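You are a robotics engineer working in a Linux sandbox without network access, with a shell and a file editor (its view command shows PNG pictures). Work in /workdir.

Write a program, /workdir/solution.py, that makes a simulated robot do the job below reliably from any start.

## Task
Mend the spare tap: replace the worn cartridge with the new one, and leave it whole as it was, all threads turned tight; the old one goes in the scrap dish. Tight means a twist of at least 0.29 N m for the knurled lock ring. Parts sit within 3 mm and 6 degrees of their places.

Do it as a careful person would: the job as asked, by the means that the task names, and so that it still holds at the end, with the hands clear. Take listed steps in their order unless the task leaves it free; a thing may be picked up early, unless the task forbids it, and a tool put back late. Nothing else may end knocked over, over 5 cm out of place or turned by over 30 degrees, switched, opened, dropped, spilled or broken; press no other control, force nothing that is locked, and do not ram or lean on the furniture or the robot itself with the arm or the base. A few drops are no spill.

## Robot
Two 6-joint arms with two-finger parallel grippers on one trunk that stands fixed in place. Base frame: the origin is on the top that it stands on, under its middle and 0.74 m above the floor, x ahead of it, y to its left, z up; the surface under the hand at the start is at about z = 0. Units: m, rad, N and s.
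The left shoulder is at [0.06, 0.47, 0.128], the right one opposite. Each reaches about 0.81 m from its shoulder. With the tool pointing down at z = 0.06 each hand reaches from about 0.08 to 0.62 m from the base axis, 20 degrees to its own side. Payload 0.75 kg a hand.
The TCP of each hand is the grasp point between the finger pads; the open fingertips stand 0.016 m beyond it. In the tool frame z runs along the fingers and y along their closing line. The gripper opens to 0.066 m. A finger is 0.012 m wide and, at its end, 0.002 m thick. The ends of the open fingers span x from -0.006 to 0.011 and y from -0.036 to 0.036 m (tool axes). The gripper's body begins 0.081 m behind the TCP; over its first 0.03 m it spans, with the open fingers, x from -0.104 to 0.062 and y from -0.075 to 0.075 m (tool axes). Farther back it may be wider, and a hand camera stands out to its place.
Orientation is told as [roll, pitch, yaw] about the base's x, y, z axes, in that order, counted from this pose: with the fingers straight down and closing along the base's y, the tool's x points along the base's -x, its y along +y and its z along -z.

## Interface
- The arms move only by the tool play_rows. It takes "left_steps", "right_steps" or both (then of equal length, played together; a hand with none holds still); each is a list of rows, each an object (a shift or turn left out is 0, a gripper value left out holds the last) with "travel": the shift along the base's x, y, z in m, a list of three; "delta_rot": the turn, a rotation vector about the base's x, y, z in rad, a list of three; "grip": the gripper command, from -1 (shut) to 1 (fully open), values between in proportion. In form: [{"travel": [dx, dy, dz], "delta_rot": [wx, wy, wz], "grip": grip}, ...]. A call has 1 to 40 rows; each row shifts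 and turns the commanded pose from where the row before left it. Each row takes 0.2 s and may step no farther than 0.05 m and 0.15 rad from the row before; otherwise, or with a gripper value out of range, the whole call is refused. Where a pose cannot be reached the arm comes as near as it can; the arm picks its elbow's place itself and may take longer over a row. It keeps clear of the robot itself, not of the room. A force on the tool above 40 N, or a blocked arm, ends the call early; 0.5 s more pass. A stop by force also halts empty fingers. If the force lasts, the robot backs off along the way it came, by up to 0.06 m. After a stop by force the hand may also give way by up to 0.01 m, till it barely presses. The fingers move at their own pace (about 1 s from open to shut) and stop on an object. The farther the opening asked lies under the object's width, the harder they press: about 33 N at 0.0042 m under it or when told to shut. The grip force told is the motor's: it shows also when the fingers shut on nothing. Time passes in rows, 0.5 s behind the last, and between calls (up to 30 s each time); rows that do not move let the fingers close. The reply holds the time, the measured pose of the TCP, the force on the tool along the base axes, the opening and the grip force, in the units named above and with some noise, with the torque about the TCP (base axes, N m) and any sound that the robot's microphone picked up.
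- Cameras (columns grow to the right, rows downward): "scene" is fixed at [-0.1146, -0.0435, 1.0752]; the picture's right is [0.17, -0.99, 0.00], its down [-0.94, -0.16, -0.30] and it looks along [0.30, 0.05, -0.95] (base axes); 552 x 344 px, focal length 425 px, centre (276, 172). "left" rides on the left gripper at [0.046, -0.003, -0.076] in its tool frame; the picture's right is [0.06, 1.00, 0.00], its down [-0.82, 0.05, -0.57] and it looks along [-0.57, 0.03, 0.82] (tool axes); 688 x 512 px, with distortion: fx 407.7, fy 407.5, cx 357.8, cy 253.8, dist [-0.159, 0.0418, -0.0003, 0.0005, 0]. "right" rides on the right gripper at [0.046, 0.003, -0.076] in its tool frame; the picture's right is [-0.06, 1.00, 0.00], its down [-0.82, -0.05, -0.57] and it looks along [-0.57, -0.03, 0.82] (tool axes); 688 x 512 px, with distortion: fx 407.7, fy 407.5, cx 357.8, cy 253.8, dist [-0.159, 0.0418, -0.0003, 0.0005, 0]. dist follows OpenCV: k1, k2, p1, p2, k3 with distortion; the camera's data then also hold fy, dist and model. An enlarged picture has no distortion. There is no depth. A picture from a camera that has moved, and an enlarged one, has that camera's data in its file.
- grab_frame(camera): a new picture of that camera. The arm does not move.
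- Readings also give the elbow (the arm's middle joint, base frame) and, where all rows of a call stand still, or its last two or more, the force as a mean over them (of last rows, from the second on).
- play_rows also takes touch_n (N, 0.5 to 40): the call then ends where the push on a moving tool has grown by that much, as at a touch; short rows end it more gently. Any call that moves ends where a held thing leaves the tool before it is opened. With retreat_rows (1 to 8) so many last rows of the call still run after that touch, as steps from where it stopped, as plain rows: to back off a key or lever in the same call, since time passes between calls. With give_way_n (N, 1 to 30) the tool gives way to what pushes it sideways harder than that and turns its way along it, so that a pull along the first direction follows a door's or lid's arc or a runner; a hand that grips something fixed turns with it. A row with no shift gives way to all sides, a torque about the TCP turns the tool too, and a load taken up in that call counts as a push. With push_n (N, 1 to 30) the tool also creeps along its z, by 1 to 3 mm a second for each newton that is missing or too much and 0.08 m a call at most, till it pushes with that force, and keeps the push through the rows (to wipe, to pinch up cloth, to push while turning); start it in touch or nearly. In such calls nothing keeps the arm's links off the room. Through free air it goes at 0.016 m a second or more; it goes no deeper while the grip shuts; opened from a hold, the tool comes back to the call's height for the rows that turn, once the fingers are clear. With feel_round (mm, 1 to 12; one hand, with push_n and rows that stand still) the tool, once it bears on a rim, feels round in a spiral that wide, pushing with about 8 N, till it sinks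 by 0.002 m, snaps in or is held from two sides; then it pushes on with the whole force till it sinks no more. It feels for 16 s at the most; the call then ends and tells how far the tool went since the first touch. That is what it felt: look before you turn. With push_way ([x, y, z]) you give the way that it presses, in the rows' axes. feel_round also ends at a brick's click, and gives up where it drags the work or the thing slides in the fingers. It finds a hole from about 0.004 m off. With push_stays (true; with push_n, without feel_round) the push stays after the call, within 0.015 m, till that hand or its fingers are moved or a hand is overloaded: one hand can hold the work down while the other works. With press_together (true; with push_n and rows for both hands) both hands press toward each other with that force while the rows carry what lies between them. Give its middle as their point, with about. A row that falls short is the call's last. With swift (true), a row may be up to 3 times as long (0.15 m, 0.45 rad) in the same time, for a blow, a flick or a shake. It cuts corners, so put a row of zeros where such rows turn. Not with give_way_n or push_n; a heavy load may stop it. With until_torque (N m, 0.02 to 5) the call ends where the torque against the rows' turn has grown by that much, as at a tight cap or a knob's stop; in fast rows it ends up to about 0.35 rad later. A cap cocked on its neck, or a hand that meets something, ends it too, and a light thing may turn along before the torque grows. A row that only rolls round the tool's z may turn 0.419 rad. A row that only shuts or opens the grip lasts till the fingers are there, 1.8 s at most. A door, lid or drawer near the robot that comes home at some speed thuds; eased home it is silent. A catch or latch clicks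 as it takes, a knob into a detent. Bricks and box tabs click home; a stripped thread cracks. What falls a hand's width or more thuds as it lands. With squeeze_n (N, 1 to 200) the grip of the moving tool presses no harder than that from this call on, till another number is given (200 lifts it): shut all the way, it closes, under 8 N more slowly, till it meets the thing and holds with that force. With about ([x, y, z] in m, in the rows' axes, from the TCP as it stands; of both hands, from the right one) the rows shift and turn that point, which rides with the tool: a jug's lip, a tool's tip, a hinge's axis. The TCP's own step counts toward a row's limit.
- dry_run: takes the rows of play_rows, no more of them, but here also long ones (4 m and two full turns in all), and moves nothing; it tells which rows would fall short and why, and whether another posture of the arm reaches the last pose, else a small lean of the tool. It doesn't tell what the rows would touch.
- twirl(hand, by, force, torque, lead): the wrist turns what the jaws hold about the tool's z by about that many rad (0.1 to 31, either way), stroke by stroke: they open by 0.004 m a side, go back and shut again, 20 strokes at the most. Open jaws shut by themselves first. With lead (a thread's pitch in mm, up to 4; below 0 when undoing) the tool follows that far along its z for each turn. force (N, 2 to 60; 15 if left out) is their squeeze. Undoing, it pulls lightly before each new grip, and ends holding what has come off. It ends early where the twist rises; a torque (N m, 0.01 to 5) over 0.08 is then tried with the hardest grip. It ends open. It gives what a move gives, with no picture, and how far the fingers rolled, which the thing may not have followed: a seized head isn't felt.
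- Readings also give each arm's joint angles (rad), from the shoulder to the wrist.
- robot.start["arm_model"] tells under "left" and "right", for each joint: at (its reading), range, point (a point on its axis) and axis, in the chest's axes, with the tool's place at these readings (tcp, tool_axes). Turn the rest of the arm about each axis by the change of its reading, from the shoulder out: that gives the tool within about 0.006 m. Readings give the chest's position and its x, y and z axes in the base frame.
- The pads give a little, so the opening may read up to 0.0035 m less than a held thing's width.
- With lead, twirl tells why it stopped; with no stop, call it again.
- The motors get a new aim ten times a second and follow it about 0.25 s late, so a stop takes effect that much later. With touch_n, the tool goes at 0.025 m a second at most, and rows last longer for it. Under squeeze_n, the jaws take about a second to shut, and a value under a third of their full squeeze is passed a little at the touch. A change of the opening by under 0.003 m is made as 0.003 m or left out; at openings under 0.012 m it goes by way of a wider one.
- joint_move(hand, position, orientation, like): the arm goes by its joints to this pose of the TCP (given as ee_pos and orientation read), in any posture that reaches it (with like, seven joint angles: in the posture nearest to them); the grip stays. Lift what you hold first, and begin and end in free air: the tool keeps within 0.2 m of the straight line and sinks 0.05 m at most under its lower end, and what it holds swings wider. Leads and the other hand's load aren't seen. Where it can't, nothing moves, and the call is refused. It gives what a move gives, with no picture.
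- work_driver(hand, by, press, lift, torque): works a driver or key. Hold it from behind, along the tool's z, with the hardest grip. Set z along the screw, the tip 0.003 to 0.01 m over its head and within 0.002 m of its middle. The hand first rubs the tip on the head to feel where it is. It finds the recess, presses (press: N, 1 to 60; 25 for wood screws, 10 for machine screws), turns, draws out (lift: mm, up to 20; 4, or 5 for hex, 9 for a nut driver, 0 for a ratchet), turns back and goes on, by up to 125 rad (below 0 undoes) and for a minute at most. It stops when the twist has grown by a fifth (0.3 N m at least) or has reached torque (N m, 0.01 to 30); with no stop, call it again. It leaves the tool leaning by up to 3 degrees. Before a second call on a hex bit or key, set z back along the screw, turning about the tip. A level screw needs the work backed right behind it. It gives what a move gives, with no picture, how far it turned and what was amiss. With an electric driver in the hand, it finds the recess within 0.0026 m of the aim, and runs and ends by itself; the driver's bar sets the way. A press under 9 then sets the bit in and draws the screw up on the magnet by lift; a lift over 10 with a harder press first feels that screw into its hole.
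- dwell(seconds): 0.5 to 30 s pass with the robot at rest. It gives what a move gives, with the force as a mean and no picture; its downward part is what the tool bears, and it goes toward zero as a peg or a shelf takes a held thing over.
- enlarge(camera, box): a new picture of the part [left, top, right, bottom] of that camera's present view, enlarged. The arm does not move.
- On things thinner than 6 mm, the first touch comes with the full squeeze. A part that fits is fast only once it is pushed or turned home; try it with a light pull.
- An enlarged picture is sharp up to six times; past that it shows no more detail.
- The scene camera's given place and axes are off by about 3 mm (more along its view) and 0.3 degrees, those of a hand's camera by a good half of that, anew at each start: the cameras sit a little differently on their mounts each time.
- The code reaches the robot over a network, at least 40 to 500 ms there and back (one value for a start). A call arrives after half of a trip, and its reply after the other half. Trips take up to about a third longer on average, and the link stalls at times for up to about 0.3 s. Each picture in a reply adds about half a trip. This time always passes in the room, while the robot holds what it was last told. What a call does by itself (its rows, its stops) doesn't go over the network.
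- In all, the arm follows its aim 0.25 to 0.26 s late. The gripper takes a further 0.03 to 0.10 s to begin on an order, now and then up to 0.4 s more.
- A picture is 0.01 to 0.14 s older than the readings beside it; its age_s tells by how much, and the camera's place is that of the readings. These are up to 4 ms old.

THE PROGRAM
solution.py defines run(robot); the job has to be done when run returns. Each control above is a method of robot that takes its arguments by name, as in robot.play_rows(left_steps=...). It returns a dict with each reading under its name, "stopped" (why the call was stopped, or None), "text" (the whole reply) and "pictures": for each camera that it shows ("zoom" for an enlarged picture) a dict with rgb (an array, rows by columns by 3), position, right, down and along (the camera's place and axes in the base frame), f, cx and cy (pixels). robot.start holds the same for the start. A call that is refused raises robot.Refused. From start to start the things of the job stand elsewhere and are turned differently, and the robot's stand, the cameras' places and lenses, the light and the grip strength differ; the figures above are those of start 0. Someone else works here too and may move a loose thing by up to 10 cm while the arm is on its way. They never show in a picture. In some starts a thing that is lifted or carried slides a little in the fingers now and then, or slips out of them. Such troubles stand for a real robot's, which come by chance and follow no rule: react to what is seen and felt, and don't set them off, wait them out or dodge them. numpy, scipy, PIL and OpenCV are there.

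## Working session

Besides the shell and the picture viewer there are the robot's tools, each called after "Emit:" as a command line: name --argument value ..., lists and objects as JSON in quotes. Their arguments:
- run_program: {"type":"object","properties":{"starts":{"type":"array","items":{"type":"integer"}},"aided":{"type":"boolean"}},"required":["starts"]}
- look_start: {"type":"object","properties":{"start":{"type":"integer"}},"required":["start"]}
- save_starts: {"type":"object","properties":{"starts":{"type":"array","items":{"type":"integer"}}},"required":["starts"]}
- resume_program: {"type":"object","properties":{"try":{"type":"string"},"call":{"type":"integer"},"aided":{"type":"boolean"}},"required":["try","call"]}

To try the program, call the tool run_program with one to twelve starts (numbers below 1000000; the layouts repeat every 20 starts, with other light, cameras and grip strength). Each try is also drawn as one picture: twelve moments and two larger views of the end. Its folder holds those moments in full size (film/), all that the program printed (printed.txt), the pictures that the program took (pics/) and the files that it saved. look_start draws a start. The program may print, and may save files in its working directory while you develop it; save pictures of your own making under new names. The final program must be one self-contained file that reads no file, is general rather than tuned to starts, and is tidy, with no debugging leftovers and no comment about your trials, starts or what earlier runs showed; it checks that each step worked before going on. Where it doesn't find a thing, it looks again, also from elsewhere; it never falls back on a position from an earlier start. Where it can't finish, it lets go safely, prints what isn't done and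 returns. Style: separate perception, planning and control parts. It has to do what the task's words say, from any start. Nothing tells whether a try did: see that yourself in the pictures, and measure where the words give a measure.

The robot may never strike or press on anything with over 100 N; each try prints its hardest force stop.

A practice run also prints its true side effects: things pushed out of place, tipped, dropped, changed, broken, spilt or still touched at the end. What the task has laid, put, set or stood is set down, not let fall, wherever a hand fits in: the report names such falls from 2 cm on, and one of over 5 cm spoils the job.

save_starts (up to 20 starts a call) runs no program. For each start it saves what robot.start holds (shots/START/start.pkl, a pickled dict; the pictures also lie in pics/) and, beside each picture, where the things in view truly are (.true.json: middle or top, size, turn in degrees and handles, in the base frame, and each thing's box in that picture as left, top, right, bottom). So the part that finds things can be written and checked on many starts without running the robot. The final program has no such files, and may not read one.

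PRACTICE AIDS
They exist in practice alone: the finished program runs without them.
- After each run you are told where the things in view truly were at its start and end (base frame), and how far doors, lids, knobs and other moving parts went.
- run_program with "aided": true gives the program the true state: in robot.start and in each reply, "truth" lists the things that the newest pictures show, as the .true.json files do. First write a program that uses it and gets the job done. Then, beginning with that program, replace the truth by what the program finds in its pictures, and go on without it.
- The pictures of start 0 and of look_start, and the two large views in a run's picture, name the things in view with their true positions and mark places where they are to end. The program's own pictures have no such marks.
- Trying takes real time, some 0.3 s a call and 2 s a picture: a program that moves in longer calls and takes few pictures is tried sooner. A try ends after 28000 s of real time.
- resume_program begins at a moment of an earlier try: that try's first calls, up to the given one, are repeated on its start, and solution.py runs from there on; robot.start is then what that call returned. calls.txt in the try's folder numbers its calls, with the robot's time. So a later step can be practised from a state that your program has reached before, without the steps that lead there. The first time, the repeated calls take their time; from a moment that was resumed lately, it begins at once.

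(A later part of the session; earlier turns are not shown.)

```bash
cd /workdir; cat src/00_head.py src/10_model.py src/20_camera.py
```

```text
"""Replace the cartridge of the spare tap.

The tap is taken apart from the top down, the cartridges are swapped and the
parts go back on in the order of the leaflet.

All places are given in the bench frame: its origin lies on the table under the
tap's axis, x points to the tap's back plate, y along the board to the pegs, z up.
"""
import contextlib
import copy
import itertools
from dataclasses import dataclass

import cv2
import numpy as np
from scipy.spatial.transform import Rotation

MM = 0.001
DEG = np.pi / 180
UP = np.array([0.0, 0.0, 1.0])
FINGERS_DOWN = np.diag([-1.0, 1.0, -1.0])


class Failure(Exception):
    """A step that cannot be finished."""


class Setback(Exception):
    """A step that went wrong and can be tried again."""


def mm(*values):
    return np.array(values, float) * MM


def unit(vectors):
    return vectors / (np.linalg.norm(vectors, axis=-1, keepdims=True) + 1e-12)


def turn(rotvec):
    return cv2.Rodrigues(np.array(rotvec, float))[0]


def rotvec_of(matrix):
    return Rotation.from_matrix(matrix).as_rotvec()


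def wrap(angle, period=2 * np.pi):
    return (angle + period / 2) % period - period / 2


@dataclass
class Pose:
    """A place p and the axes R (as columns) of a frame."""
    p: np.ndarray
    R: np.ndarray

    def __matmul__(self, other):
        return Pose(self.p + self.R @ other.p, self.R @ other.R)

    def inverse(self):
        return Pose(-self.R.T @ self.p, self.R.T)

    def apply(self, points):
        return np.asarray(points) @ self.R.T + self.p

    def moved(self, twist):
        """Shifted by twist[:3] and turned about its own place by twist[3:]."""
        return Pose(self.p + twist[:3], turn(twist[3:]) @ self.R)

    def shifted(self, shift):
        return Pose(self.p + shift, self.R)

    def twist_to(self, other):
        return np.r_[other.p - self.p, rotvec_of(other.R @ self.R.T)]

    def raised_to(self, height):
        return Pose(np.r_[self.p[:2], height], self.R)

    def turned(self, angle):
        """Turned about the upright through its own place."""
        return Pose(self.p, turn(angle * UP) @ self.R)

    @property
    def yaw(self):
        return np.arctan2(-self.R[0, 1], self.R[1, 1])

    @property
    def tilt(self):
        return np.arccos(min(1.0, abs(self.R[2, 2])))


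def upright(place, yaw=0.0):
    return Pose(np.array(place, float), turn(yaw * UP))


def tool_pose(place, yaw):
    """The tool at a place with its fingers straight down."""
    return Pose(np.array(place, float), turn(yaw * UP) @ FINGERS_DOWN)


# =============================================================================
# Shapes of the bench, the parts and the fingers
# =============================================================================

BOARD_TOP = 9 * MM
BOARD_X, BOARD_Y = mm(-115.1, 84.8), 335.4 * MM
PLATE_X, PLATE_Y, PLATE_TOP = mm(-55.1, 70), 109.5 * MM, 16.4 * MM
WALL_FRONT, WALL_TOP = 64.6 * MM, 108.6 * MM
BODY_DOTS = {"red": mm(12, 60, 86.9), "blue": mm(12, -60, 86.9)}
PEGS = (mm(45, 215, 0), mm(45, 285, 0))

# The tap's body, pipes and spout as capsules: (start, end, radius).
TAP_BODY = [(mm(0, 0, 50), mm(0, 0, 110), 31 * MM), (mm(13, -75, 66), mm(13, 75, 66), 23 * MM),
            (mm(13, 75, 66), mm(50, 75, 66), 22 * MM), (mm(13, -75, 66), mm(50, -75, 66), 22 * MM),
            (mm(0, 0, 38), mm(-35, -155, 38), 14 * MM)]

# A finger at full opening, in the tool frame: three edges at its tip with their free sides.
FULL_OPENING = 66 * MM
FINGER_REACH = 16 * MM
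FINGER_EDGES = ((mm(8.15, 34.5, 16.1), mm(10.55, 39.8, 4.1), (1, 0, 1)),
                (mm(6.7, 33, 16.1), mm(-1.9, 33, 16.1), (0, -1, 0)),
                (mm(-1.9, 33, 16.1), mm(-8.7, 34.8, -4.9), (-0.3, -1, 0)))
# Corners of two convex pieces that cover a finger and its carriage in the hand's picture.
FINGER_HULLS = (mm((8, 33, 17), (8, 36, 17), (-3, 33, 17), (-22, 34, -40), (20, 66, -44), (0, 66, -44)),
                mm((20, 37, -44), (20, 66, -44), (-22, 34, -40), (10, 66, -62), (-22, 34, -62)))


# =============================================================================
# Perception
# =============================================================================

def remembered(method):
    """Works a picture's map out only once."""
    def lookup(self, argument):
        key = method.__name__, argument
        if key not in self.kept:
            self.kept[key] = method(self, argument)
    return lookup


class Picture:
    """An image with its lens, and the camera's pose as the robot reads it."""

    def __init__(self, data):
        self.rgb = cv2.GaussianBlur(np.asarray(data["rgb"], np.float32), (0, 0), 0.8)
        self.size = np.array(self.rgb.shape[1::-1])
        u, _, vt = np.linalg.svd(np.array([data["right"], data["down"], data["along"]], float).T)
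        self.pose = Pose(np.array(data["position"], float), u @ vt)
        self.focal = np.array([data["f"], data.get("fy", data["f"])], float)
        self.centre = np.array([data["cx"], data["cy"]], float) - 0.5
        self.dist = np.array(data.get("dist", np.zeros(5)), float)
        self.mask = np.ones(self.rgb.shape[:2], bool)
        self.kept = {}

    def at(self, pose):
        """The same picture with its camera put at another pose."""
        other = copy.copy(self)
        other.pose = pose
        return other

    def project(self, points):
        local = (np.asarray(points) - self.pose.p) @ self.pose.R
        xy = local[..., :2] / np.maximum(local[..., 2:], 1e-3)
        x, y = xy[..., 0], xy[..., 1]
        r2 = np.minimum(x * x + y * y, 2.0)
        k1, k2, p1, p2, k3 = self.dist
        gain = 1 + r2 * (k1 + r2 * (k2 + r2 * k3))
        u = x * gain + 2 * p1 * x * y + p2 * (r2 + 2 * x * x)
        v = y * gain + p1 * (r2 + 2 * y * y) + 2 * p2 * x * y
        return np.stack([u, v], -1) * self.focal + self.centre

    def shows(self, pixels, margin=5, masked=True):
        """Which pixels lie in the picture and are not behind the fingers."""
        inside = ((pixels > margin) & (pixels < self.size - margin - 1)).all(-1)
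        if not masked:
            return inside
        index = np.where(inside[..., None], pixels, 0).astype(int)
        return inside & self.mask[index[..., 1], index[..., 0]]

    def normals(self, points, tangents, outward):
        """Pixels of edge points, and the edges' normals in the picture."""
        pixels = self.project(points)
        along = unit(self.project(points + 1e-4 * tangents) - pixels)
        normal = np.stack([-along[..., 1], along[..., 0]], -1)
        side = ((self.project(points + 1e-4 * outward) - pixels) * normal).sum(-1, keepdims=True)
        return pixels, normal * np.where(side < 0, -1, 1)

    @remembered
    def tone(self, name):
        """A one-channel image of how light, or how warm and light, each pixel is."""
        weights = {"light": (0.5, 0.5, 0), "warm": (2, 0, -1.2)}[name]
        return np.maximum(self.rgb @ np.float32(weights), 0)

    @remembered
    def colour(self, name):
        """How strongly each pixel has the named colour; from 1 on it clearly has it."""
        r, g, b = self.rgb.transpose(2, 0, 1)
        if name == "yellow":
            return (np.minimum(r, 1.25 * g) - b) / (r + 10) / 0.55
        if name == "grey":
            return 2 - abs(r - b) / (r + 10) / 0.3
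        return {"red": r - g - 0.8 * abs(g - b), "blue": b - r}[name] / 25

    @remembered
    def dots(self, colour):
        """Middles of the small round blobs of a colour."""
        strength = self.colour(colour)
        count, labels, stats, _ = cv2.connectedComponentsWithStats((strength > 1).astype(np.uint8))
        dots = []
        for label in range(1, count):
            x, y, w, h, area = stats[label]
            if not (15 <= area <= 1500 and area > 0.6 * w * h and max(w, h) < 2.2 * min(w, h)):
                continue
            window = slice(max(y - 3, 0), y + h + 3), slice(max(x - 3, 0), x + w + 3)
            blob = labels[window] == label
            level = strength[window] / np.percentile(strength[window][blob], 80)
            weight = np.clip((level - 0.35) / 0.3, 0, 1) * cv2.dilate(blob.astype(np.uint8), np.ones((5, 5)))
            moments = cv2.moments(weight.astype(np.float32))
            dots.append([window[1].start + moments["m10"] / moments["m00"],
                         window[0].start + moments["m01"] / moments["m00"]])
        return np.array(dots).reshape(-1, 2)

    @remembered
    def grain(self, blur):
        """The direction of the nearby edges as the cosine and sine of twice their normal's angle."""
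        dy, dx = np.gradient(self.rgb, axis=(0, 1))
        xx, yy, xy = (dx * dx).sum(2), (dy * dy).sum(2), (dx * dy).sum(2)
        grain = np.dstack([xx - yy, 2 * xy]) / (xx + yy + 60)[..., None]
        return cv2.GaussianBlur(grain, (0, 0), blur) * max(1.0, blur / 2)


def sample(image, pixels):
    """Bilinear values of an image at pixels of any array shape."""
    flat = np.asarray(pixels, np.float32).reshape(-1, 2)
    count, width = len(flat), 1024
    grid = np.zeros((count // width + 1, width, 2), np.float32)
    grid.reshape(-1, 2)[:count] = flat
    values = cv2.remap(image, grid, None, cv2.INTER_LINEAR, borderMode=cv2.BORDER_REPLICATE)
    return values.reshape((-1,) + image.shape[2:])[:count].reshape(pixels.shape[:-1] + image.shape[2:])


def find_edges(image, pixels, normals, reach):
    """Offset and strength of the best edge within reach along each normal.

    In a one-channel image the edge must rise along the normal; in a colour
    image any change of colour counts.
    """
    if not len(pixels):
        return np.zeros(0), np.zeros(0)
    steps = np.arange(-reach - 1.5, reach + 1.51, 0.5)
    along = np.stack([-normals[:, 1], normals[:, 0]], 1)
    grid = (pixels[:, None, None] + steps[None, :, None, None] * normals[:, None, None]
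            + np.arange(-2.0, 2.1)[None, None, :, None] * along[:, None, None])
    profile = sample(image, grid).mean(2)
    rise = profile[:, 4:] - profile[:, :-4]
    if rise.ndim == 3:
        rise = np.linalg.norm(rise, axis=2)
    steps = steps[3:-3]
    before, middle, after = rise[:, :-2], rise[:, 1:-1], rise[:, 2:]
    peaks = np.where((middle >= before) & (middle >= after), middle, 0)
    best = (np.sqrt(np.maximum(peaks, 0)) * np.exp(-0.5 * (steps / reach) ** 2)).argmax(1)
    pick = np.arange(len(pixels)), best
    bend = np.minimum(before[pick] - 2 * middle[pick] + after[pick], -1e-6)
    return steps[best] + 0.5 * np.clip(0.5 * (before[pick] - after[pick]) / bend, -1, 1), peaks[pick]


@dataclass
class Edges:
    """Points on edges, with the edges' directions and the side that is brighter."""
    points: np.ndarray
    tangents: np.ndarray
    outward: np.ndarray

    @staticmethod
    def line(start, end, outward, count):
        points = np.linspace(start, end, count + 2)[1:-1]
        return Edges(points, np.tile(unit(end - start), (count, 1)), np.tile(np.array(outward, float), (count, 1)))

    @staticmethod
    def circle(radius, height, count, sign=1):
        angles = (np.arange(count) + 0.5) * 2 * np.pi / count
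        radial = np.stack([np.cos(angles), np.sin(angles), 0 * angles], 1)
        return Edges(radius * radial + height * UP, np.cross(UP, radial), sign * radial)

    @staticmethod
    def join(groups):
        return Edges(*(np.vstack([getattr(g, name) for g in groups]) for name in ("points", "tangents", "outward")))

    def __getitem__(self, keep):
        return Edges(self.points[keep], self.tangents[keep], self.outward[keep])

    def __len__(self):
        return len(self.points)

    def placed(self, pose):
        return Edges(pose.apply(self.points), self.tangents @ pose.R.T, self.outward @ pose.R.T)

    def match(self, picture, image, reach, least):
        """The edge points that were found, with their pixels and normals."""
        pixels, normals = picture.normals(self.points, self.tangents, self.outward)
        offset, strength = find_edges(image, pixels, normals, reach)
        found = (strength > least) & picture.shows(pixels)
        return found, (pixels + offset[:, None] * normals)[found], normals[found]


def robust_fit(residual, x, information, scale, rounds=3):
    """Gauss-Newton with Cauchy weights and a prior at zero; gives x and the data's information."""
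    for _ in range(rounds):
        r = residual(x)
        jacobian = np.array([(residual(x + 1e-6 * e) - r) / 1e-6 for e in np.eye(len(x))]).T
        weighted = jacobian.T / (1 + (r / scale) ** 2)
        normal = weighted @ jacobian
        x = x - np.linalg.solve(normal + information, weighted @ r + information @ x)
    return x, normal


def hidden(points, eye, capsules):
    """Which points lie behind one of the capsules (start, end, radius) as seen from eye."""
    blocked = np.zeros(len(points), bool)
    sight = points[:, None] + (eye - points)[:, None] * np.linspace(0.01, 0.98, 60)[:, None]
    for start, end, radius in capsules:
        axis = end - start
        share = np.clip((sight - start) @ axis / (axis @ axis + 1e-12), 0, 1)
        blocked |= np.linalg.norm(sight - start - share[..., None] * axis, axis=2).min(1) < radius
    return blocked
```

```bash
cd /workdir; cat src/22_shape.py src/23_parts.py
```

```text
class Shape:
    """A part's look in its own frame: z is its axis, the origin lies at its foot.

    solids are cylinders (radius, bottom, top) that hide what lies behind them,
    rims are circles (radius, height) and lines pairs of points that show as
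    edges, dots are coloured spots, and paint is a colour with points that have it.
    period is the turn after which it looks the same, 0 for a round part.
    """

    def __init__(self, solids=(), rims=(), lines=(), dots=None, paint=None, period=0.0):
        self.solids, self.dots, self.paint, self.period = np.reshape(solids, (-1, 3)), dots or {}, paint, period
        groups = [Edges.circle(radius, height, int(radius * 2400) + 12) for radius, height in rims]
        groups += [Edges.line(start, end, np.cross(end - start, (0.1, 0.2, 1)), int(np.linalg.norm(end - start) * 400) + 2)
                   for start, end in lines]
        self.edges = Edges.join(groups)
        self.height = self.edges.points[:, 2].max()

    def hides(self, points, eye, margin=-0.3 * MM):
        """Which points lie in or behind the solids, grown by margin, as seen from eye."""
        way, blocked = eye - points + 1e-9, np.zeros(len(points), bool)
        closest = -(points[:, :2] * way[:, :2]).sum(1) / (way[:, :2] ** 2).sum(1)
        for radius, bottom, top in self.solids + [margin, -margin, margin]:
            enter, leave = np.sort(([bottom, top] - points[:, 2:]) / way[:, 2:], axis=1).clip(0, 1).T
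            nearest = points[:, :2] + np.clip(closest, enter, leave)[:, None] * way[:, :2]
            blocked |= (leave > enter) & (np.linalg.norm(nearest, axis=1) < radius)
        return blocked

    def seen(self, picture, pose, others):
        """The edges that show when the part stands at pose among other (shape, pose) pairs."""
        points = pose.apply(self.edges.points)
        keep = picture.shows(picture.project(points))
        for shape, place in [(self, pose)] + others:
            back = place.inverse()
            keep &= ~shape.hides(back.apply(points), back.apply(picture.pose.p))
        return self.edges[keep]

    def has_colour(self, picture, places, axes):
        """The share of the paint's points that have its colour, for each of many poses."""
        if self.paint is None:
            return np.ones(len(places))
        colour, points = self.paint
        pixels = picture.project(points @ axes.transpose(0, 2, 1) + places[:, None])
        shown = picture.shows(pixels)
        return ((sample(picture.colour(colour), pixels) > 1) & shown).sum(1) / np.maximum(shown.sum(1), 1)


@dataclass
class Sighting:
    """Where a part was seen, and how much of what should show of it was found."""
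    pose: Pose
    share: float
    inliers: int


def refine_shape(picture, shape, pose, freedoms, others, reaches=(6, 3, 2, 2)):
    """Moves a shape by its freedoms (twists, each one standard deviation long) till it fits."""
    x = np.zeros(len(freedoms))
    for reach in reaches:
        place = pose.moved(x @ freedoms)
        edges = shape.seen(picture, place, others)
        if len(edges) < 15:
            return Sighting(pose, 0.0, 0)
        found, pixels, normals = edges.placed(place).match(picture, picture.rgb, reach, 10)
        points, expected = edges.points[found], len(edges)
        for colour, spot in shape.dots.items():
            pixel = picture.project(place.apply(spot))
            misses = np.linalg.norm(picture.dots(colour) - pixel, axis=1)
            expected += 2 * DOT_WEIGHT
            if len(misses) and misses.min() < 2 * reach:
                points = np.vstack([points] + 2 * DOT_WEIGHT * [spot])
                pixels = np.vstack([pixels] + 2 * DOT_WEIGHT * [picture.dots(colour)[misses.argmin()]])
                normals = np.vstack([normals] + DOT_WEIGHT * [np.eye(2)])

        def residual(step):
            return ((picture.project(pose.moved(step @ freedoms).apply(points)) - pixels) * normals).sum(1)

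        x, _ = robust_fit(residual, x, np.eye(len(x)), reach / 3)
    place, inliers = pose.moved(x @ freedoms), int((abs(residual(x)) < 1.0).sum())
    coloured = shape.has_colour(picture, place.p[None], place.R[None])[0] > 0.3
    return Sighting(place, coloured * inliers / expected, coloured * inliers)


def score_poses(picture, shape, places, axes, blur):
    """How well the shape's edges follow those of the picture, for each of many like poses."""
    middle = Pose(places.mean(0), axes[len(axes) // 2]).inverse()
    edges = shape.edges[~shape.hides(shape.edges.points, middle.apply(picture.pose.p))][::2]
    axes = axes.transpose(0, 2, 1)
    points = edges.points @ axes + places[:, None]
    pixels = picture.project(points)
    along = unit(picture.project(points + 1e-4 * edges.tangents @ axes) - pixels)
    doubled = np.stack([along[..., 1] ** 2 - along[..., 0] ** 2, -2 * along[..., 0] * along[..., 1]], -1)
    shown = picture.shows(pixels)
    scores = ((sample(picture.grain(blur), pixels) * doubled).sum(-1) * shown).sum(1)
    scores /= np.maximum(shown.sum(1), 0.6 * len(edges))
    for colour, spot in shape.dots.items():
        misses = np.linalg.norm(picture.project(spot @ axes + places)[:, None] - picture.dots(colour), axis=2)
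        scores += 0.3 * np.exp(-0.5 * (misses.min(1, initial=1e3) / (3 * blur)) ** 2)
    return scores


def find_shape(picture, shape, guesses, freedoms, others, step):
    """The best fit of a shape from groups (places, axes) of guesses that lie about step apart."""
    ranked = []
    for places, axes in guesses:
        likely = picture.shows(picture.project(places), -60, masked=False)
        likely[likely] = shape.has_colour(picture, places[likely], axes[likely]) > 0.25
        if likely.any():
            places, axes = places[likely], axes[likely]
            blur = 0.5 * step * picture.focal[0] / np.linalg.norm(places.mean(0) - picture.pose.p)
            scores = score_poses(picture, shape, places, axes, int(np.clip(round(blur), 1, 8)))
            ranked += [(scores[i], Pose(places[i], axes[i])) for i in np.argsort(-scores)[:4]]
    ranked.sort(key=lambda entry: -entry[0])
    fits = [refine_shape(picture, shape, pose, freedoms, others, (10, 6, 3, 2, 2)) for _, pose in ranked[:8]]
    return max(fits, key=lambda fit: fit.share * min(fit.inliers, 50), default=Sighting(None, 0.0, 0))


def lattice(reach, step):
    """Level shifts on a square grid."""
    ticks = np.arange(-round(reach / step), round(reach / step) + 1) * step
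    return np.stack(np.meshgrid(ticks, ticks, [0.0]), -1).reshape(-1, 3)


def group(places, axes):
    return places, np.broadcast_to(axes, (len(places), 3, 3))


def ground_under(places):
    """The height of the stand's plate, the board or the table at each place."""
    x, y = places[..., 0], abs(places[..., 1])
    return np.select([(x > PLATE_X[0]) & (x < PLATE_X[1]) & (y < PLATE_Y),
                      (x > BOARD_X[0]) & (x < BOARD_X[1]) & (y < BOARD_Y)], [PLATE_TOP, BOARD_TOP], 0.0)


STANDING = np.diag([3 * MM, 3 * MM, 0.3 * MM, 0.3 * DEG, 0.3 * DEG, 5 * DEG])
HUNG = np.diag([1.5 * MM, 1.5 * MM, 2 * MM, 2 * DEG, 2 * DEG, 5 * DEG])
HANGING = np.diag([2 * MM, 0.5 * MM, 2 * MM, 0.5 * DEG, 3 * DEG, 2 * DEG])    # in the tool's axes


def find_near(picture, shape, guess, others):
    """The sighting of a part that stands within a few millimetres of guess."""
    turns = np.arange(-10, 11, 5) * DEG if shape.period else [0.0]
    guesses = [group(guess.p + lattice(6 * MM, 1.5 * MM), guess.turned(angle).R) for angle in turns]
    best = find_shape(picture, shape, guesses, STANDING, others, 1.5 * MM)
    if shape.period == np.pi and best.share:
        crosswise = refine_shape(picture, shape, best.pose.turned(np.pi / 2), STANDING, others)
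        if crosswise.share > best.share + 0.02:
            return crosswise
    return best


def find_threaded(picture, shape, foot, others):
    """The sighting of a part that hangs round an upright pin, anywhere from foot to 45 mm above it."""
    turns = np.arange(0, shape.period, 8 * DEG) if shape.period else [0.0]
    guesses = [group(foot + rise * UP + lattice(4 * MM, 2 * MM), turn(angle * UP))
               for angle in turns for rise in np.arange(0, 46, 3) * MM]
    return find_shape(picture, shape, guesses, HUNG, others, 2 * MM)


def find_anywhere(picture, shape, others):
    """The sighting of a part that stands upright somewhere on the table near the camera."""
    turns = np.arange(0, shape.period, 12 * DEG) if shape.period else [0.0]
    guesses = []
    for tile in picture.pose.p * [1, 1, 0] + lattice(0.3, 0.1):
        places = tile + lattice(48 * MM, 4 * MM)
        places[:, 2] = ground_under(places)
        guesses += [group(places, turn(angle * UP)) for angle in turns]
    return find_shape(picture, shape, guesses, STANDING * [1, 1, 5, 1, 1, 2], others, 4 * MM)


def find_held(picture, shape, tool, hold, others):
    """The sighting of a part that was taken at hold in the tool's frame and may have slid since."""
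    freedoms = HANGING @ np.kron(np.eye(2), tool.R.T)
    best = refine_shape(picture, shape, tool @ hold, freedoms, others, (8, 5, 3, 2, 2))
    if best.share < 0.7:
        slides = lattice(12 * MM, 2 * MM)[:, [0, 2, 1]] @ tool.R.T
        swung = [tool @ Pose(np.zeros(3), turn((0, angle, 0))) @ hold for angle in np.arange(-30, 31, 5) * DEG]
        slid = find_shape(picture, shape, [group(pose.p + slides, pose.R) for pose in swung], freedoms, others, 2 * MM)
        if slid.share > best.share + 0.1:
            return slid
    return best


def ring_of(radius, height, count=8):
    return Edges.circle(radius * MM, height * MM, count).points


def square(half, height, gap=0.0):
    """The four sides of a level square, each short of the corners by gap."""
    sides = [mm((half, gap - half, height), (half, half - gap, height))]
    return [sides[0] @ turn(quarter * np.pi / 2 * UP).T for quarter in range(4)]


def cartridge_shape(paint):
    lug = mm((17.6, -3, 29), (20.4, -3, 29), (20.4, 3, 29), (17.6, 3, 29))
    lugs = [lug[i:i + 2] @ turn(side * np.pi / 2 * UP).T for i in range(3) for side in (1, -1)]
    return Shape(mm((17.5, 0, 34.2), (10.6, 34.2, 54.4), (5, 54.4, 74.7)),
                 mm((17.5, 34.2), (10.6, 54.4), (17.5, 0), (10.7, 35)),
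                 square(5, 74.7) + [mm((x, y, 55), (x, y, 74.7)) for x in (-5, 5) for y in (-5, 5)] + lugs,
                 paint=paint, period=np.pi)


DOT_WEIGHT = 6
HANDLE_SHAPE = Shape(mm((22, 0, 17), (17, 17, 23)), mm((18.3, 23.3)),
                     [mm((-22, y, 21.6), (-86, y, 31.6)) for y in (-8, 8)] + [mm((-88.2, -8, 31.6), (-88.2, 8, 31.6))],
                     dots={"red": mm(-6.2, 4, 24.8), "blue": mm(-6.2, -4, 24.8)}, period=2 * np.pi)
DOME_SHAPE = Shape(mm((29.6, 0, 37.1), (27, 37.1, 40)), mm((27, 40), (9, 40), (29.6, 37.1)),
                   paint=("grey", ring_of(18, 40)))
LIMIT_SHAPE = Shape(mm((16, 0, 9)), mm((15.85, 9), (11.8, 9), (16.1, 0.2)), paint=("red", ring_of(13.8, 9)))
LOCK_SHAPE = Shape(mm((26, 0, 19.5), (24.85, 19.5, 21)), mm((24.85, 21), (11.2, 21), (26, -0.3)),
                   paint=("yellow", ring_of(21, 21)))
WASHER_SHAPE = Shape(mm((18.5, 0, 5)), mm((18.5, 5), (11.8, 5), (18.6, 0)), paint=("grey", ring_of(15, 5)))
WORN_SHAPE = cartridge_shape(None)
NEW_SHAPE = cartridge_shape(("blue", ring_of(14, 35)))
DISH_SHAPE = Shape(lines=square(47.6, 25, 10) + square(45.5, 24.4, 10), paint=("yellow", ring_of(30, 4)),
                   period=np.pi / 2)
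```

```bash
cd /workdir; cat src/21_bench.py src/30_calib.py src/35_plan.py
```

```text
BENCH_TONES = "light", "warm"    # the board is lighter than the table, wood is warmer than the stand


def board_edges():
    lines = []
    for side in (1, -1):
        start, end = (np.array([x, side * BOARD_Y, BOARD_TOP]) for x in BOARD_X)
        lines.append(Edges.line(start, end, (0, -side, 0), 30))
    for x, inward in zip(BOARD_X, (1, -1)):
        start, end = (np.array([x, y, BOARD_TOP]) for y in (-BOARD_Y, BOARD_Y))
        lines.append(Edges.line(start, end, (inward, 0, 0), 90))
    return Edges.join(lines)


def stand_edges(eye):
    """The outline of the tap's dark stand as it shows from eye."""
    def line(start, end, outward, count):
        return Edges.line(np.array(start), np.array(end), outward, count)

    front, back = PLATE_X
    z = BOARD_TOP if eye[0] < front else PLATE_TOP
    lines = [line((front, -PLATE_Y, z), (front, PLATE_Y, z), (-1, 0, 0), 40)]
    if eye[0] < back:
        lines.append(line((back, -PLATE_Y, WALL_TOP), (back, PLATE_Y, WALL_TOP), (1, 0, 0), 30))
    if eye[0] < WALL_FRONT - 15 * MM:
        lines.append(line((WALL_FRONT, -PLATE_Y, WALL_TOP), (WALL_FRONT, PLATE_Y, WALL_TOP), (1, 0, 0), 16))
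    for side in (1, -1):
        y, outside = side * PLATE_Y, side * eye[1] > PLATE_Y
        z, x = (BOARD_TOP, back) if outside else (PLATE_TOP, WALL_FRONT)
        lines += [line((front, y, z), (0.05, y, z), (0, side, 0), 24),
                  line((x, y, 0.02), (x, y, WALL_TOP), (outside, side * (not outside), 0), 12)]
    return Edges.join(lines)


def behind_wall(points, eye):
    share = (PLATE_X[1] - 2 * MM - points[:, 0]) / (eye[0] - points[:, 0] + 1e-9)
    crossing = points + (eye - points) * share[:, None]
    return ((share > 0) & (share < 1) & (abs(points[:, 0] - PLATE_X[1]) > 6 * MM)
            & (abs(crossing[:, 1]) < PLATE_Y + 4 * MM) & (crossing[:, 2] < WALL_TOP + 3 * MM))


def stand_pose(offset):
    """The stand's frame from its offset (x, y, turn) on the board."""
    return upright((offset[0], offset[1], 0), offset[2])


def unhidden(edges, picture, stand, things):
    """Those of the bench's edges that neither the tap nor one of the things (shape, pose) covers."""
    edges = edges[picture.shows(picture.project(edges.points))]
    points, eye = stand.inverse().apply(edges.points), stand.inverse().apply(picture.pose.p)
    covered = hidden(points, eye, TAP_BODY) | behind_wall(points, eye)
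    for shape, pose in things:
        covered |= shape.hides(pose.inverse().apply(edges.points), pose.inverse().apply(picture.pose.p), 2 * MM)
    return edges[~covered]


def visible_bench(picture, stand, things):
    """The board's edges and the stand's, as far as they show."""
    outline = stand_edges(stand.inverse().apply(picture.pose.p)).placed(stand)
    return [unhidden(edges, picture, stand, things) for edges in (board_edges(), outline)]


def edge_score(picture, slopes, edges):
    """How well edges agree with the picture's gradient."""
    pixels, normals = picture.normals(edges.points, edges.tangents, edges.outward)
    rise = (sample(slopes, pixels) * normals).sum(-1)
    return (np.tanh(rise) * picture.shows(pixels)).sum(-1)


def slopes_of(image, blur):
    """Gradient of the smoothed log image, scaled so that a clear edge gives about 1."""
    smooth = cv2.GaussianBlur(np.log(image + 10), (0, 0), blur)
    return np.dstack(np.gradient(smooth)[::-1]) * blur * 6


@dataclass
class CameraFit:
    """A change of the camera's pose (six numbers) and of the stand's offset (three)."""
    change: np.ndarray
    information: np.ndarray
    inliers: int
    share: float


def refine_camera(picture, offset, change, covariance, things, reaches):
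    """Moves the camera and the stand till the bench's edges and dots fit."""
    prior = np.linalg.inv(covariance)
    for reach in reaches:
        view, stand = picture.at(picture.pose.moved(change[:6])), stand_pose(offset + change[6:])
        groups = visible_bench(view, stand, things)
        expected = sum(map(len, groups))
        if expected < 12:
            return CameraFit(change, np.zeros((9, 9)), 0, 0.0)
        matches = [edges.match(view, picture.tone(tone), reach, 8) for edges, tone in zip(groups, BENCH_TONES)]
        found, pixels, normals = (np.concatenate(parts) for parts in zip(*matches))
        points, on_stand = Edges.join(groups).points[found], (np.arange(expected) >= len(groups[0]))[found]
        for colour, spot in BODY_DOTS.items():
            pixel = view.project(stand.apply(spot))
            misses = np.linalg.norm(picture.dots(colour) - pixel, axis=1)
            if len(misses) and misses.min() < reach and view.shows(pixel, 10):
                points, on_stand = np.vstack([points] + 2 * [stand.apply(spot)]), np.r_[on_stand, True, True]
                pixels = np.vstack([pixels] + 2 * [picture.dots(colour)[misses.argmin()]])
                normals = np.vstack([normals, 2 * np.eye(2)])

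        def residual(x):
            moved = np.where(on_stand[:, None], (stand_pose(offset + x[6:]) @ stand.inverse()).apply(points), points)
            return ((picture.at(picture.pose.moved(x[:6])).project(moved) - pixels) * normals).sum(1)

        change, information = robust_fit(residual, change, prior, reach / 4)
    inliers = int((abs(residual(change)) < 0.8).sum())
    return CameraFit(change, information, inliers, inliers / expected)


def fit_camera(picture, offset, covariance, things):
    """The correction of a camera's expected pose that the bench in its picture asks for."""
    best = refine_camera(picture, offset, np.zeros(9), covariance, things, (8, 4, 3, 2))
    if np.sqrt(np.trace(covariance[3:6, 3:6])) < 0.015 and best.share > 0.75:
        return best
    changes = np.random.default_rng(0).multivariate_normal(np.zeros(9), covariance, 2000)
    views, scores = [picture.at(picture.pose.moved(change[:6])) for change in changes], 0
    outlines = board_edges(), stand_edges(picture.pose.p).placed(stand_pose(offset))
    for edges, tone in zip(outlines, BENCH_TONES):
        slopes = slopes_of(picture.tone(tone), 5)
        edges = edges[~hidden(edges.points, picture.pose.p, TAP_BODY)][::2]
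        scores += np.array([edge_score(view, slopes, edges) for view in views])
    fits = [refine_camera(picture, offset, changes[i], covariance, things, (16, 8, 4, 3, 2))
            for i in np.argsort(-scores)[:8]]
    return max([best] + fits, key=lambda f: f.inliers - 0.5 * f.change @ np.linalg.solve(covariance, f.change))


def bench_guesses(picture):
    """Poses of the bench in the robot's frame at which its outline suits a picture, the best first."""
    cell, half = 5 * MM, 72
    xs, ys = np.arange(-0.35, 0.95, cell), np.arange(-0.8, 0.8, cell)
    pixels = picture.project(np.stack(np.meshgrid(xs, ys, [BOARD_TOP], indexing="ij"), -1)[:, :, 0])
    slopes = slopes_of(sample(picture.rgb[..., 0].copy(), pixels), 1.3)[..., ::-1]
    size = np.linalg.norm(slopes, axis=2, keepdims=True)
    slopes = (slopes * np.tanh(size) / (size + 1e-6) * picture.shows(pixels, 2)[..., None]).astype(np.float32)
    outline = Edges.join([board_edges()] + 2 * [stand_edges(np.zeros(3))])
    outline = outline[outline.points[:, 2] <= PLATE_TOP]
    peaks = []
    for yaw in np.radians(np.arange(-180, 180, 1.5)):
        edges = outline.placed(upright(np.zeros(3), yaw))
        stamp = np.zeros((2 * half + 1, 2 * half + 1, 2), np.float32)
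        np.add.at(stamp, tuple((np.round(edges.points[:, :2] / cell).astype(int) + half).T), edges.outward[:, :2])
        scores = cv2.matchTemplate(slopes, stamp, cv2.TM_CCORR)
        for _ in range(4):
            _, score, _, (j, i) = cv2.minMaxLoc(scores)
            peaks.append((score, upright([xs[i + half], ys[j + half], 0], yaw)))
            cv2.circle(scores, (j, i), 5, 0, -1)
    guesses = []
    for _, bench in sorted(peaks, key=lambda peak: -peak[0]):
        if all(np.linalg.norm(bench.p - g.p) > 20 * MM or abs(wrap(bench.yaw - g.yaw)) > 5 * DEG for g in guesses):
            guesses.append(bench)
            yield bench


def find_bench(picture):
    """The bench frame in the robot's frame, from a picture of the scene camera, or None."""
    covariance = np.diag([0.03] * 6 + [0.002, 0.002, 0.005]) ** 2
    best, score = None, 35
    for bench in itertools.islice(bench_guesses(picture), 40):
        view = picture.at(bench.inverse() @ picture.pose)
        fit = refine_camera(view, np.zeros(3), np.zeros(9), covariance, [], (8, 5, 3, 2, 2))
        found = picture.pose @ view.pose.moved(fit.change[:6]).inverse()
        if fit.inliers * fit.share ** 2 > score and found.tilt < 8 * DEG:
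            best, score = upright(found.p * [1, 1, 0], found.yaw), fit.inliers * fit.share ** 2
    return best


def finger_edges(opening):
    lines = []
    for side in (1, -1):
        mirror, shift = np.array([1, side, 1]), np.array([0, side * (opening - FULL_OPENING) / 2, 0])
        for start, end, outward in FINGER_EDGES:
            lines.append(Edges.line(start * mirror + shift, end * mirror + shift, outward * mirror, 14)[1:-1])
    return Edges.join(lines)


def fit_mount(picture, opening):
    """The camera's true pose on the tool, from the fingertips; picture.pose is the stated one."""
    image, edges, shift = picture.rgb[..., 0].copy(), finger_edges(opening), np.zeros(3)
    for reach in (20, 12, 6, 3, 3):
        found, pixels, normals = edges.match(picture.at(picture.pose.shifted(shift)), image, reach, 12)

        def residual(x):
            return ((picture.at(picture.pose.shifted(x)).project(edges.points[found]) - pixels) * normals).sum(1)

        shift, information = robust_fit(residual, shift, np.eye(3) / (3 * MM) ** 2, reach / 4)
    good = (abs(residual(shift)) < 0.7).sum() > 0.6 * len(edges)
    return picture.pose.shifted(shift) if good and np.linalg.eigvalsh(information)[0] > (0.3 * MM) ** -2 else None


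def finger_mask(picture, opening):
    """The pixels that the fingers leave free; picture.pose is the camera's pose on the tool."""
    covered = np.zeros(picture.mask.shape, np.uint8)
    for side in (1, -1):
        for corners in FINGER_HULLS:
            corners = (corners + [0, (opening - FULL_OPENING) / 2, 0]) * [1, side, 1]
            pixels = np.clip(picture.project(corners), -3000, 3000)
            cv2.fillConvexPoly(covered, cv2.convexHull(pixels.astype(np.int32)), 1)
    return cv2.dilate(covered, np.ones((9, 9), np.uint8)) == 0


class Calibration:
    """Where a tool truly is in the bench frame, from its joint readings.

    A Kalman filter over joint offsets, joint flex, the bench's place, the tool's
    offset and the stand's place on the board; each picture of the bench updates it.
    """
    FLEX, BENCH, TOOL, STAND = slice(6, 9), slice(9, 15), slice(15, 18), slice(18, 21)
    SPREAD = np.r_[[0.035] * 6, [0.03] * 3, [0.008] * 3, [0.006] * 3, [0.001] * 3, 0.002, 0.002, 0.01]
    WANDER = np.r_[[0.006] * 3, [0.012] * 3]    # of the bench's place, per metre of travel
    JITTER = np.r_[[0.0003] * 3, [0.001] * 3]
    CREEP = np.array([0.0004, 0.0004, 0.001])

    def __init__(self, chain, bench):
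        self.chain, self.to_bench = chain, bench.inverse()
        self.state = np.zeros(len(self.SPREAD))
        self.covariance = np.diag(self.SPREAD ** 2)
        self.seen_from = None

    @property
    def stand(self):
        return stand_pose(self.state[self.STAND])

    def true_pose(self, q, state=None):
        state = self.state if state is None else state
        upper, fore = levers(q)
        shoulder, elbow, wrist = state[self.FLEX] * [upper + fore - 0.4, fore - 0.25, upper - 0.1]
        pose = self.to_bench @ self.chain.forward(q + state[:6] + [0, shoulder, elbow, 0, wrist, 0])[0]
        return pose.shifted(pose.R @ state[self.TOOL]).moved(state[self.BENCH])

    def joints_for(self, goal, q):
        """The joint readings near q at which the tool truly is at goal, or None.

        Where the first joint would swing too far, the tool leans a little instead.
        """
        weights = np.array([1, 1, 1, 0.005, 0.005, 0.005])
        for _ in range(40):
            error = self.true_pose(q).twist_to(goal)
            jacobian = np.kron(np.eye(2), self.to_bench.R) @ self.chain.forward(q)[1]
            step = np.linalg.solve(jacobian.T @ jacobian + 1e-7 * np.eye(6), jacobian.T @ error)
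            room = SWING_LIMIT - 0.002 - q[0]
            if step[0] > room:
                rest = weights * (error - room * jacobian[:, 0])
                step = np.r_[room, np.linalg.lstsq(weights[:, None] * jacobian[:, 1:], rest, rcond=None)[0]]
            q = q + step / max(1.0, abs(step).max() / 0.3)
            if abs(step).max() < 1e-4:
                inside = (q > self.chain.limits[:, 0] + 0.03) & (q < self.chain.limits[:, 1] - 0.03)
                return q if inside.all() and np.linalg.norm(error[3:]) < 0.08 else None
        return None

    def expect(self, q, mount, doubt):
        """The camera's expected pose, the Jacobian of a camera fit by the state, and the state's covariance."""
        camera = self.true_pose(q) @ mount
        steps = np.eye(len(self.state))
        jacobian = np.array([camera.twist_to(self.true_pose(q, self.state + 1e-5 * s) @ mount) for s in steps]).T / 1e-5
        way = 0.0 if self.seen_from is None else np.linalg.norm(camera.p - self.seen_from)
        covariance = self.covariance.copy()
        covariance[self.BENCH, self.BENCH] += np.diag((self.WANDER * min(way, 0.15)) ** 2 + (doubt * self.JITTER) ** 2)
        covariance[self.STAND, self.STAND] += np.diag((doubt * self.CREEP) ** 2)
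        return camera, np.vstack([jacobian, steps[self.STAND]]), covariance

    def update(self, picture, q, mount, things):
        """Fits the picture to the bench and learns from it; tells whether it fitted.

        A picture that does not fit is tried again on the notion that board or stand were pushed.
        """
        for doubt, least in ((1, 0.55), (20, 0.65)):
            camera, jacobian, covariance = self.expect(q, mount, doubt)
            spread = jacobian @ covariance @ jacobian.T
            fit = fit_camera(picture.at(camera), self.state[self.STAND], spread, things)
            if fit.inliers >= 25 and fit.share >= least:
                break
        else:
            return False
        gain = covariance @ jacobian.T @ np.linalg.inv(spread)
        after = np.linalg.inv(np.linalg.inv(spread) + fit.information)
        self.covariance = covariance - gain @ (spread - after) @ gain.T
        self.state = self.state + gain @ fit.change
        left = (self.true_pose(q) @ mount).twist_to(camera.moved(fit.change[:6]))
        self.state[self.BENCH] += np.linalg.solve(jacobian[:6, self.BENCH], left)
        self.seen_from = camera.p
        return True


# =============================================================================
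# Planning
# =============================================================================

@dataclass(frozen=True, eq=False)
class Part:
    """A thing of the job and how it is handled."""
    name: str
    shape: Shape
    seat: float = 0.0       # the height of its foot in the tap
    entry: float = 0.0      # the height of its foot at which it may first catch on the tap
    hold: float = 0.0       # how far over its foot the TCP takes it
    width: float = 0.0      # what the gripper reads on it
    opening: float = 0.0    # with which the fingers come down over it
    facing: float = 0.0     # the tool's yaw against its own
    squeeze: float = 200    # N; a hard grip on the thrust ring would pinch the cartridge too

    def __repr__(self):
        return self.name


HANDLE = Part("handle", HANDLE_SHAPE, *mm(152, 170, 22, 43, 66), facing=-20 * DEG)
DOME = Part("cover dome", DOME_SHAPE, *mm(109, 139, 36, 56.2, 66))
LIMIT = Part("heat limit ring", LIMIT_SHAPE, *mm(134, 150, 17.5, 30, 48))
LOCK = Part("lock ring", LOCK_SHAPE, *mm(113, 136, 20, 49.5, 66))
WASHER = Part("thrust ring", WASHER_SHAPE, *mm(126, 150, 15.5, 36, 52), squeeze=12)
WORN = Part("worn cartridge", WORN_SHAPE, *mm(91, 126, 73, 9, 40), facing=np.pi / 2)
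NEW = Part("new cartridge", NEW_SHAPE, *mm(91, 126, 73, 9, 40), facing=np.pi / 2)
DISH = Part("scrap dish", DISH_SHAPE)

# What covers the cartridge, from the top down, and where each part waits meanwhile.
RESTS = {HANDLE: mm(-15, 165, 9), DOME: mm(-35, 235, 9), LIMIT: mm(45, 215, 18),
         LOCK: mm(-45, 303, 9), WASHER: mm(45, 285, 18)}
SNAPS = {DOME: 36 * MM, HANDLE: 14 * MM}    # the opening with which the fingertips press them home

DISH_FLOOR = 4 * MM
THREAD_PITCH, THREAD_LENGTH = 2 * MM, 6 * MM
STROKE_FROM, STROKE = -145 * DEG, 225 * DEG
SLOW_ROLL = 0.1    # rad a row
FREE, SEATED = 0.16, 0.23    # N m as read: a little and well over what the free thread takes
TIGHT = 0.42       # N m as read: 0.29, the wrist's own friction and a margin
TAP_ZONE = 135 * MM
CLEARANCE = 9 * MM


def on_tap(place):
    return place.p[2] > 60 * MM


def free_level(place, places):
    """The height over which nothing stands in the strip of the bench that place lies in."""
    def strip(y):
        return np.sign(y) * (abs(y) > TAP_ZONE + MM)

    tops = [pose.p[2] + part.shape.height for part, pose in places.items() if strip(pose.p[1]) == strip(place[1])]
    return max(tops + [40 * MM if strip(place[1]) else 121 * MM]) + CLEARANCE


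def route(hand, goal, hang, places):
    """Waypoints to goal that keep what hangs under the TCP above all on the way."""
    start = hand.pose
    run = goal.p[1] - start.p[1] + 1e-9
    borders = sorted(share for y in (-TAP_ZONE, TAP_ZONE) if 0 < (share := (y - start.p[1]) / run) < 1)
    waypoints = [start]
    for share in [0.0] + borders + [1.0]:
        pose = hand.between(start, goal, share)
        pose = pose.raised_to(max(pose.p[2], free_level(pose.p, places) + hang))
        if min(np.linalg.norm(pose.p - other.p) for other in (waypoints[-1], goal)) > 4 * MM:
            waypoints.append(pose)
    return waypoints[1:] + [goal]


def grasp_of(hand, part, place):
    """The tool's pose for taking a part that stands at place."""
    yaw = hand.facing
    if part.shape.period:
        yaw += wrap(place.yaw + part.facing - yaw, part.shape.period)
    return tool_pose(place.p + part.hold * UP, yaw)


def release_of(hand, part, hold, target):
    """The tool's pose that brings a part, held at hold in the tool's frame, to target."""
    spin = wrap((target @ hold.inverse()).yaw - hand.facing)
    if part.shape.period:
        spin -= wrap(spin, part.shape.period)
    return target.turned(-spin) @ hold.inverse()


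def is_at(part, place, target, loose):
    """Whether a part is at its target, or up to loose above it."""
    miss = place.p - target.p
    miss[2] -= np.clip(miss[2], 0, loose)
    turned = wrap(place.yaw - target.yaw, part.shape.period) if part.shape.period else 0.0
    return np.linalg.norm(miss) < 3.5 * MM and abs(turned) < 6 * DEG


def lookouts(hand):
    """Poses from which a hand's camera sees its side of the bench, and then the rest."""
    spots = [(20, 325, 190), (0, 220, 210), (110, 400, 170), (0, 110, 215)]
    return [tool_pose(mm(x, hand.sign * y, z), hand.facing) for x, y, z in spots]
```

```bash
cd /workdir; cat src/40_arm.py src/41_hand.py
```

```text
# =============================================================================
# Control
# =============================================================================

JOINTS = [0, 1, 3, 4, 5, 6]
STIFFNESS = np.array([150.0, 300.0, 300.0, 40.0, 70.0, 20.0])    # N m / rad
SWING_LIMIT = 1.338    # past this angle of the first joint the arm meets the robot's body


class Chain:
    """An arm's kinematics as the robot reckons them."""

    def __init__(self, start, side):
        model = start["arm_model"][side]
        chest = Pose(np.array(start["chest position"]), np.array(start["chest axes"], float).T)
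        self.at = np.array(model["at"])[JOINTS]
        self.limits = np.array(model["range"])[JOINTS]
        self.points = chest.apply(np.array(model["point"])[JOINTS])
        self.axes = unit(np.array(model["axis"])[JOINTS] @ chest.R.T)
        u, _, vt = np.linalg.svd(np.array(model["tool_axes"]).T)
        self.tool = chest @ Pose(np.array(model["tcp"]), u @ vt)

    def forward(self, q):
        """The tool's pose and its Jacobian."""
        link, points, axes = Pose(np.zeros(3), np.eye(3)), [], []
        for point, axis, angle in zip(self.points, self.axes, q - self.at):
            points.append(link.apply(point))
            axes.append(link.R @ axis)
            rotation = turn(axis * angle)
            link = link @ Pose(point - rotation @ point, rotation)
        pose = link @ self.tool
        return pose, np.hstack([np.cross(axes, pose.p - np.array(points)), axes]).T


def levers(q):
    """How far the upper arm and the forearm each reach out level."""
    return 0.3 * np.sin(q[1]) + 0.06 * np.cos(q[1]), 0.3 * np.sin(q[1] + q[2])


class Link:
    """The calls to the robot, its latest readings and the sounds that it has heard."""

    def __init__(self, robot):
        self.robot = robot
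        self.state = dict(robot.start)
        self.sounds = ""

    def call(self, name, **arguments):
        reply = getattr(self.robot, name)(**arguments)
        self.state.update(reply)
        self.sounds += f" {reply.get('heard') or ''}"
        return reply

    def picture(self, camera):
        return Picture(self.call("grab_frame", camera=camera)["pictures"][camera])


class Arm:
    """Moves one arm along paths of joint readings, making up for sag and friction joint by joint."""

    def __init__(self, link, side):
        self.link, self.side = link, side
        self.chain = Chain(link.state, side)
        self.aim = self.pose
        self.bias = np.zeros(6)
        self.stopped = self.adrift = False

    def reading(self, name):
        return self.link.state[f"{self.side}_{name}"]

    @property
    def pose(self):
        axes = Rotation.from_euler("xyz", self.reading("orientation")).as_matrix() @ FINGERS_DOWN
        return Pose(np.array(self.reading("ee_pos")), axes)

    @property
    def q(self):
        """The joint angles, sharpened by the finer reading of the tool's place."""
        q = np.array(self.reading("joint angles"))[JOINTS]
        pose, jacobian = self.chain.forward(q)
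        weights = np.array([5.0, 5.0, 5.0, 1.0, 1.0, 1.0])
        system = np.vstack([jacobian * weights[:, None], np.eye(6)])
        return q + np.linalg.lstsq(system, np.r_[pose.twist_to(self.pose) * weights, np.zeros(6)], rcond=None)[0]

    @property
    def opening(self):
        return self.reading("gripper_width")

    @property
    def twist(self):
        """The torque on the tool about the upright, counter-clockwise from above."""
        return self.reading("ft_torque")[2]

    def lead(self, q, way):
        """How far the aim must lie beyond q for joints that move in the given ways (-1 to 1)."""
        upper, fore = levers(q)
        sag = np.array([0, -0.062 * upper - 0.045 * fore, -0.028 * fore, 0, 0, 0])
        friction = np.array([0.002, 0.005 + 0.03 * (upper + fore), 0.0075, 0.003, 0.0043, 0.002])
        return sag + friction * way + self.bias

    def rows_through(self, aims):
        """The rows that send the motors through the given joint aims."""
        rows = []
        for q in aims:
            pose = self.chain.forward(np.r_[min(q[0], SWING_LIMIT), q[1:]])[0]
            twist = self.aim.twist_to(pose)
            stride = 0.049 if q[0] < SWING_LIMIT - 0.007 else 0.013
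            parts = int(max(np.linalg.norm(twist[:3]) / stride, np.linalg.norm(twist[3:]) / 0.149)) + 1
            rows += parts * [{"travel": list(twist[:3] / parts), "delta_rot": list(twist[3:] / parts)}]
            self.aim = pose
        return rows

    def grip_rows(self, opening):
        """The rows that take all strain off the arm and then work the fingers."""
        if opening is None or abs(opening - self.opening) < 2 * MM:
            return []
        q = self.q
        return self.rows_through([q + self.lead(q, 0)]) + [{"grip": 2 * opening / FULL_OPENING - 1}]

    def play(self, rows, **options):
        for first in range(0, len(rows), 40):
            reply = self.link.call("play_rows", **{f"{self.side}_steps": rows[first:first + 40]}, **options)
            self.stopped = bool(reply["stopped"]) or "out of reach" in reply["text"]
            if self.stopped:
                self.aim, self.adrift = self.chain.forward(self.q + self.lead(self.q, 0))[0], True
                break

    def jump(self, pose):
        """Goes by the joints through free air to a pose of the robot's frame."""
        angles = Rotation.from_matrix(pose.R @ FINGERS_DOWN).as_euler("xyz")
        self.link.call("joint_move", hand=self.side, position=list(pose.p), orientation=list(angles),
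                       like=self.reading("joint angles"))
        self.aim, self.adrift = pose, False

    def regain_aim(self):
        """After a stop the commanded pose is known only roughly; in free air this sets it anew."""
        if self.adrift:
            q = self.q + self.lead(self.q, 0)
            self.jump(self.chain.forward(np.r_[min(q[0], SWING_LIMIT), q[1:]])[0])

    def shut(self, squeeze):
        self.play(self.grip_rows(0.0), squeeze_n=squeeze)

    def follow(self, path, opening=None, free=True, push=None, **options):
        """Sets the opening and goes along a path. In free air it learns its bias; push is a force to end with."""
        previous, way, aims = self.q, np.zeros(6), []
        for q in path:
            change = q - previous
            way = np.clip(way * (way * change > 0) + change / 0.002, -1, 1)
            if not aims:
                aims.append(previous + self.lead(previous, way))
            aims.append(q + self.lead(q, way))
            previous = q
        if push is None:
            aims += [aims[-1], previous + self.lead(previous, 0)]
        else:
            torques = self.chain.forward(previous)[1][:3].T @ push
            pressing = previous + self.lead(previous, np.clip(torques / 0.5, -1, 1)) + torques / STIFFNESS
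            aims += list(np.linspace(aims[-1], pressing, int(np.linalg.norm(push) / 4) + 2)[1:]) + [pressing]
        self.play(self.grip_rows(opening) + self.rows_through(aims), **options)
        if free and not self.adrift:
            miss = previous - self.q
            self.bias += np.where(abs(miss) > 0.008, 0.8, 0.4) * miss * abs(way)

    def roll(self, angle, step=0.4, opening=None, **options):
        """Sets the opening and turns the wrist alone, counter-clockwise from above."""
        rows = self.grip_rows(opening)
        count, axis = int(abs(angle) / step) + 1, -self.aim.R[:, 2]
        self.aim = self.aim.moved(np.r_[np.zeros(3), axis * angle])
        self.play(rows + count * [{"delta_rot": list(axis * angle / count)}], **options)


def eased(length, speed, last):
    """The shares of a way at which rows end, so that they shrink from speed to last."""
    shares, done = [], 0.0
    while done < length or not shares:
        done = min(length, done + min(speed, max(0.55 * (length - done), last)))
        shares.append(done / length if length else 1.0)
    return shares


class Hand:
    """An arm with its camera, worked in true poses of the bench frame."""

    def __init__(self, arm, bench):
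        self.arm = arm
        self.calibration = Calibration(arm.chain, bench)
        self.sign = 1 if arm.side == "left" else -1
        self.facing = -self.sign * np.pi / 2    # the yaw at which its camera looks at the tap
        self.mount = None
        self.fitted = False

    @property
    def pose(self):
        return self.calibration.true_pose(self.arm.q)

    def unwound(self, pose):
        """A pose's yaw, counted from the middle of the wrist's range."""
        return wrap(pose.yaw + self.sign * 65 * DEG)

    def between(self, start, goal, share):
        turning = self.unwound(goal) - self.unwound(start)
        return start.moved(start.twist_to(goal.turned(-turning)) * share).turned(turning * share)

    def path(self, goals, speed):
        """Joint readings along straight lines through the goals, slowing at each; None if out of reach."""
        start, q, path = self.pose, self.arm.q, []
        for goal in goals:
            turning = abs(self.unwound(goal) - self.unwound(start)) + abs(goal.tilt - start.tilt)
            length = max(np.linalg.norm(goal.p - start.p), turning * max(speed / 0.14, 0.08))
            for share in eased(length, speed, 1.2 * MM if goal is goals[-1] else 8 * MM):
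                q = self.calibration.joints_for(self.between(start, goal, share), q)
                if q is None:
                    return None
                path.append(q)
            start = goal
        return path

    def reaches(self, *goals):
        return self.path(goals, 0.1) is not None

    def move(self, *goals, speed=35 * MM, **options):
        """Goes through the goals at speed, which is the way of one row."""
        path = self.path(goals, speed)
        if path is None:
            raise Failure(f"the {self.arm.side} arm cannot reach a pose")
        self.arm.follow(path, **options)
        if self.arm.stopped:
            raise Setback(f"the {self.arm.side} hand was stopped on its way")

    def settle(self, goal, within=1.2 * MM):
        """Goes to goal through free air and corrects till the tool is there."""
        for _ in range(3):
            error = self.pose.twist_to(goal)
            if np.linalg.norm(error[:3] * [1, 1, 0.6]) < within and np.linalg.norm(error[3:]) < 1.5 * DEG:
                return
            self.move(goal, speed=10 * MM)

    def lower(self, goal):
        """Goes straight down to goal in short steps, wriggling past what catches; tells whether it got there."""
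        give = (self.arm.chain.forward(self.arm.q)[1][2] ** 2 / STIFFNESS).sum()
        step, wriggles = np.clip(12 * give, 5 * MM, 10 * MM), list(mm(1.5, 3))
        while True:
            height = self.pose.p[2]
            aim = goal.raised_to(max(goal.p[2], height - step))
            self.move(aim, speed=4 * MM, free=False)
            if aim.p[2] <= goal.p[2] > self.pose.p[2] - 3 * MM:
                return True
            if self.pose.p[2] > height - 1.5 * MM:
                if not wriggles:
                    return False
                aim = goal.raised_to(self.pose.p[2] - 3 * MM)
                self.move(*map(aim.shifted, Edges.circle(wriggles.pop(0), 0, 8).points), aim, free=False)

    def look(self, things):
        """Takes a picture, brings the calibration up to date, and gives the picture at its true pose."""
        picture = self.arm.link.picture(self.arm.side)
        mount = self.arm.pose.inverse() @ picture.pose
        if self.mount is None and self.arm.opening > FULL_OPENING - 2 * MM:
            self.mount = fit_mount(picture.at(mount), self.arm.opening)
        mount = self.mount or mount
        picture.mask = finger_mask(picture.at(mount), self.arm.opening)
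        self.fitted = self.calibration.update(picture, self.arm.q, mount, things)
        return picture.at(self.pose @ mount)
```

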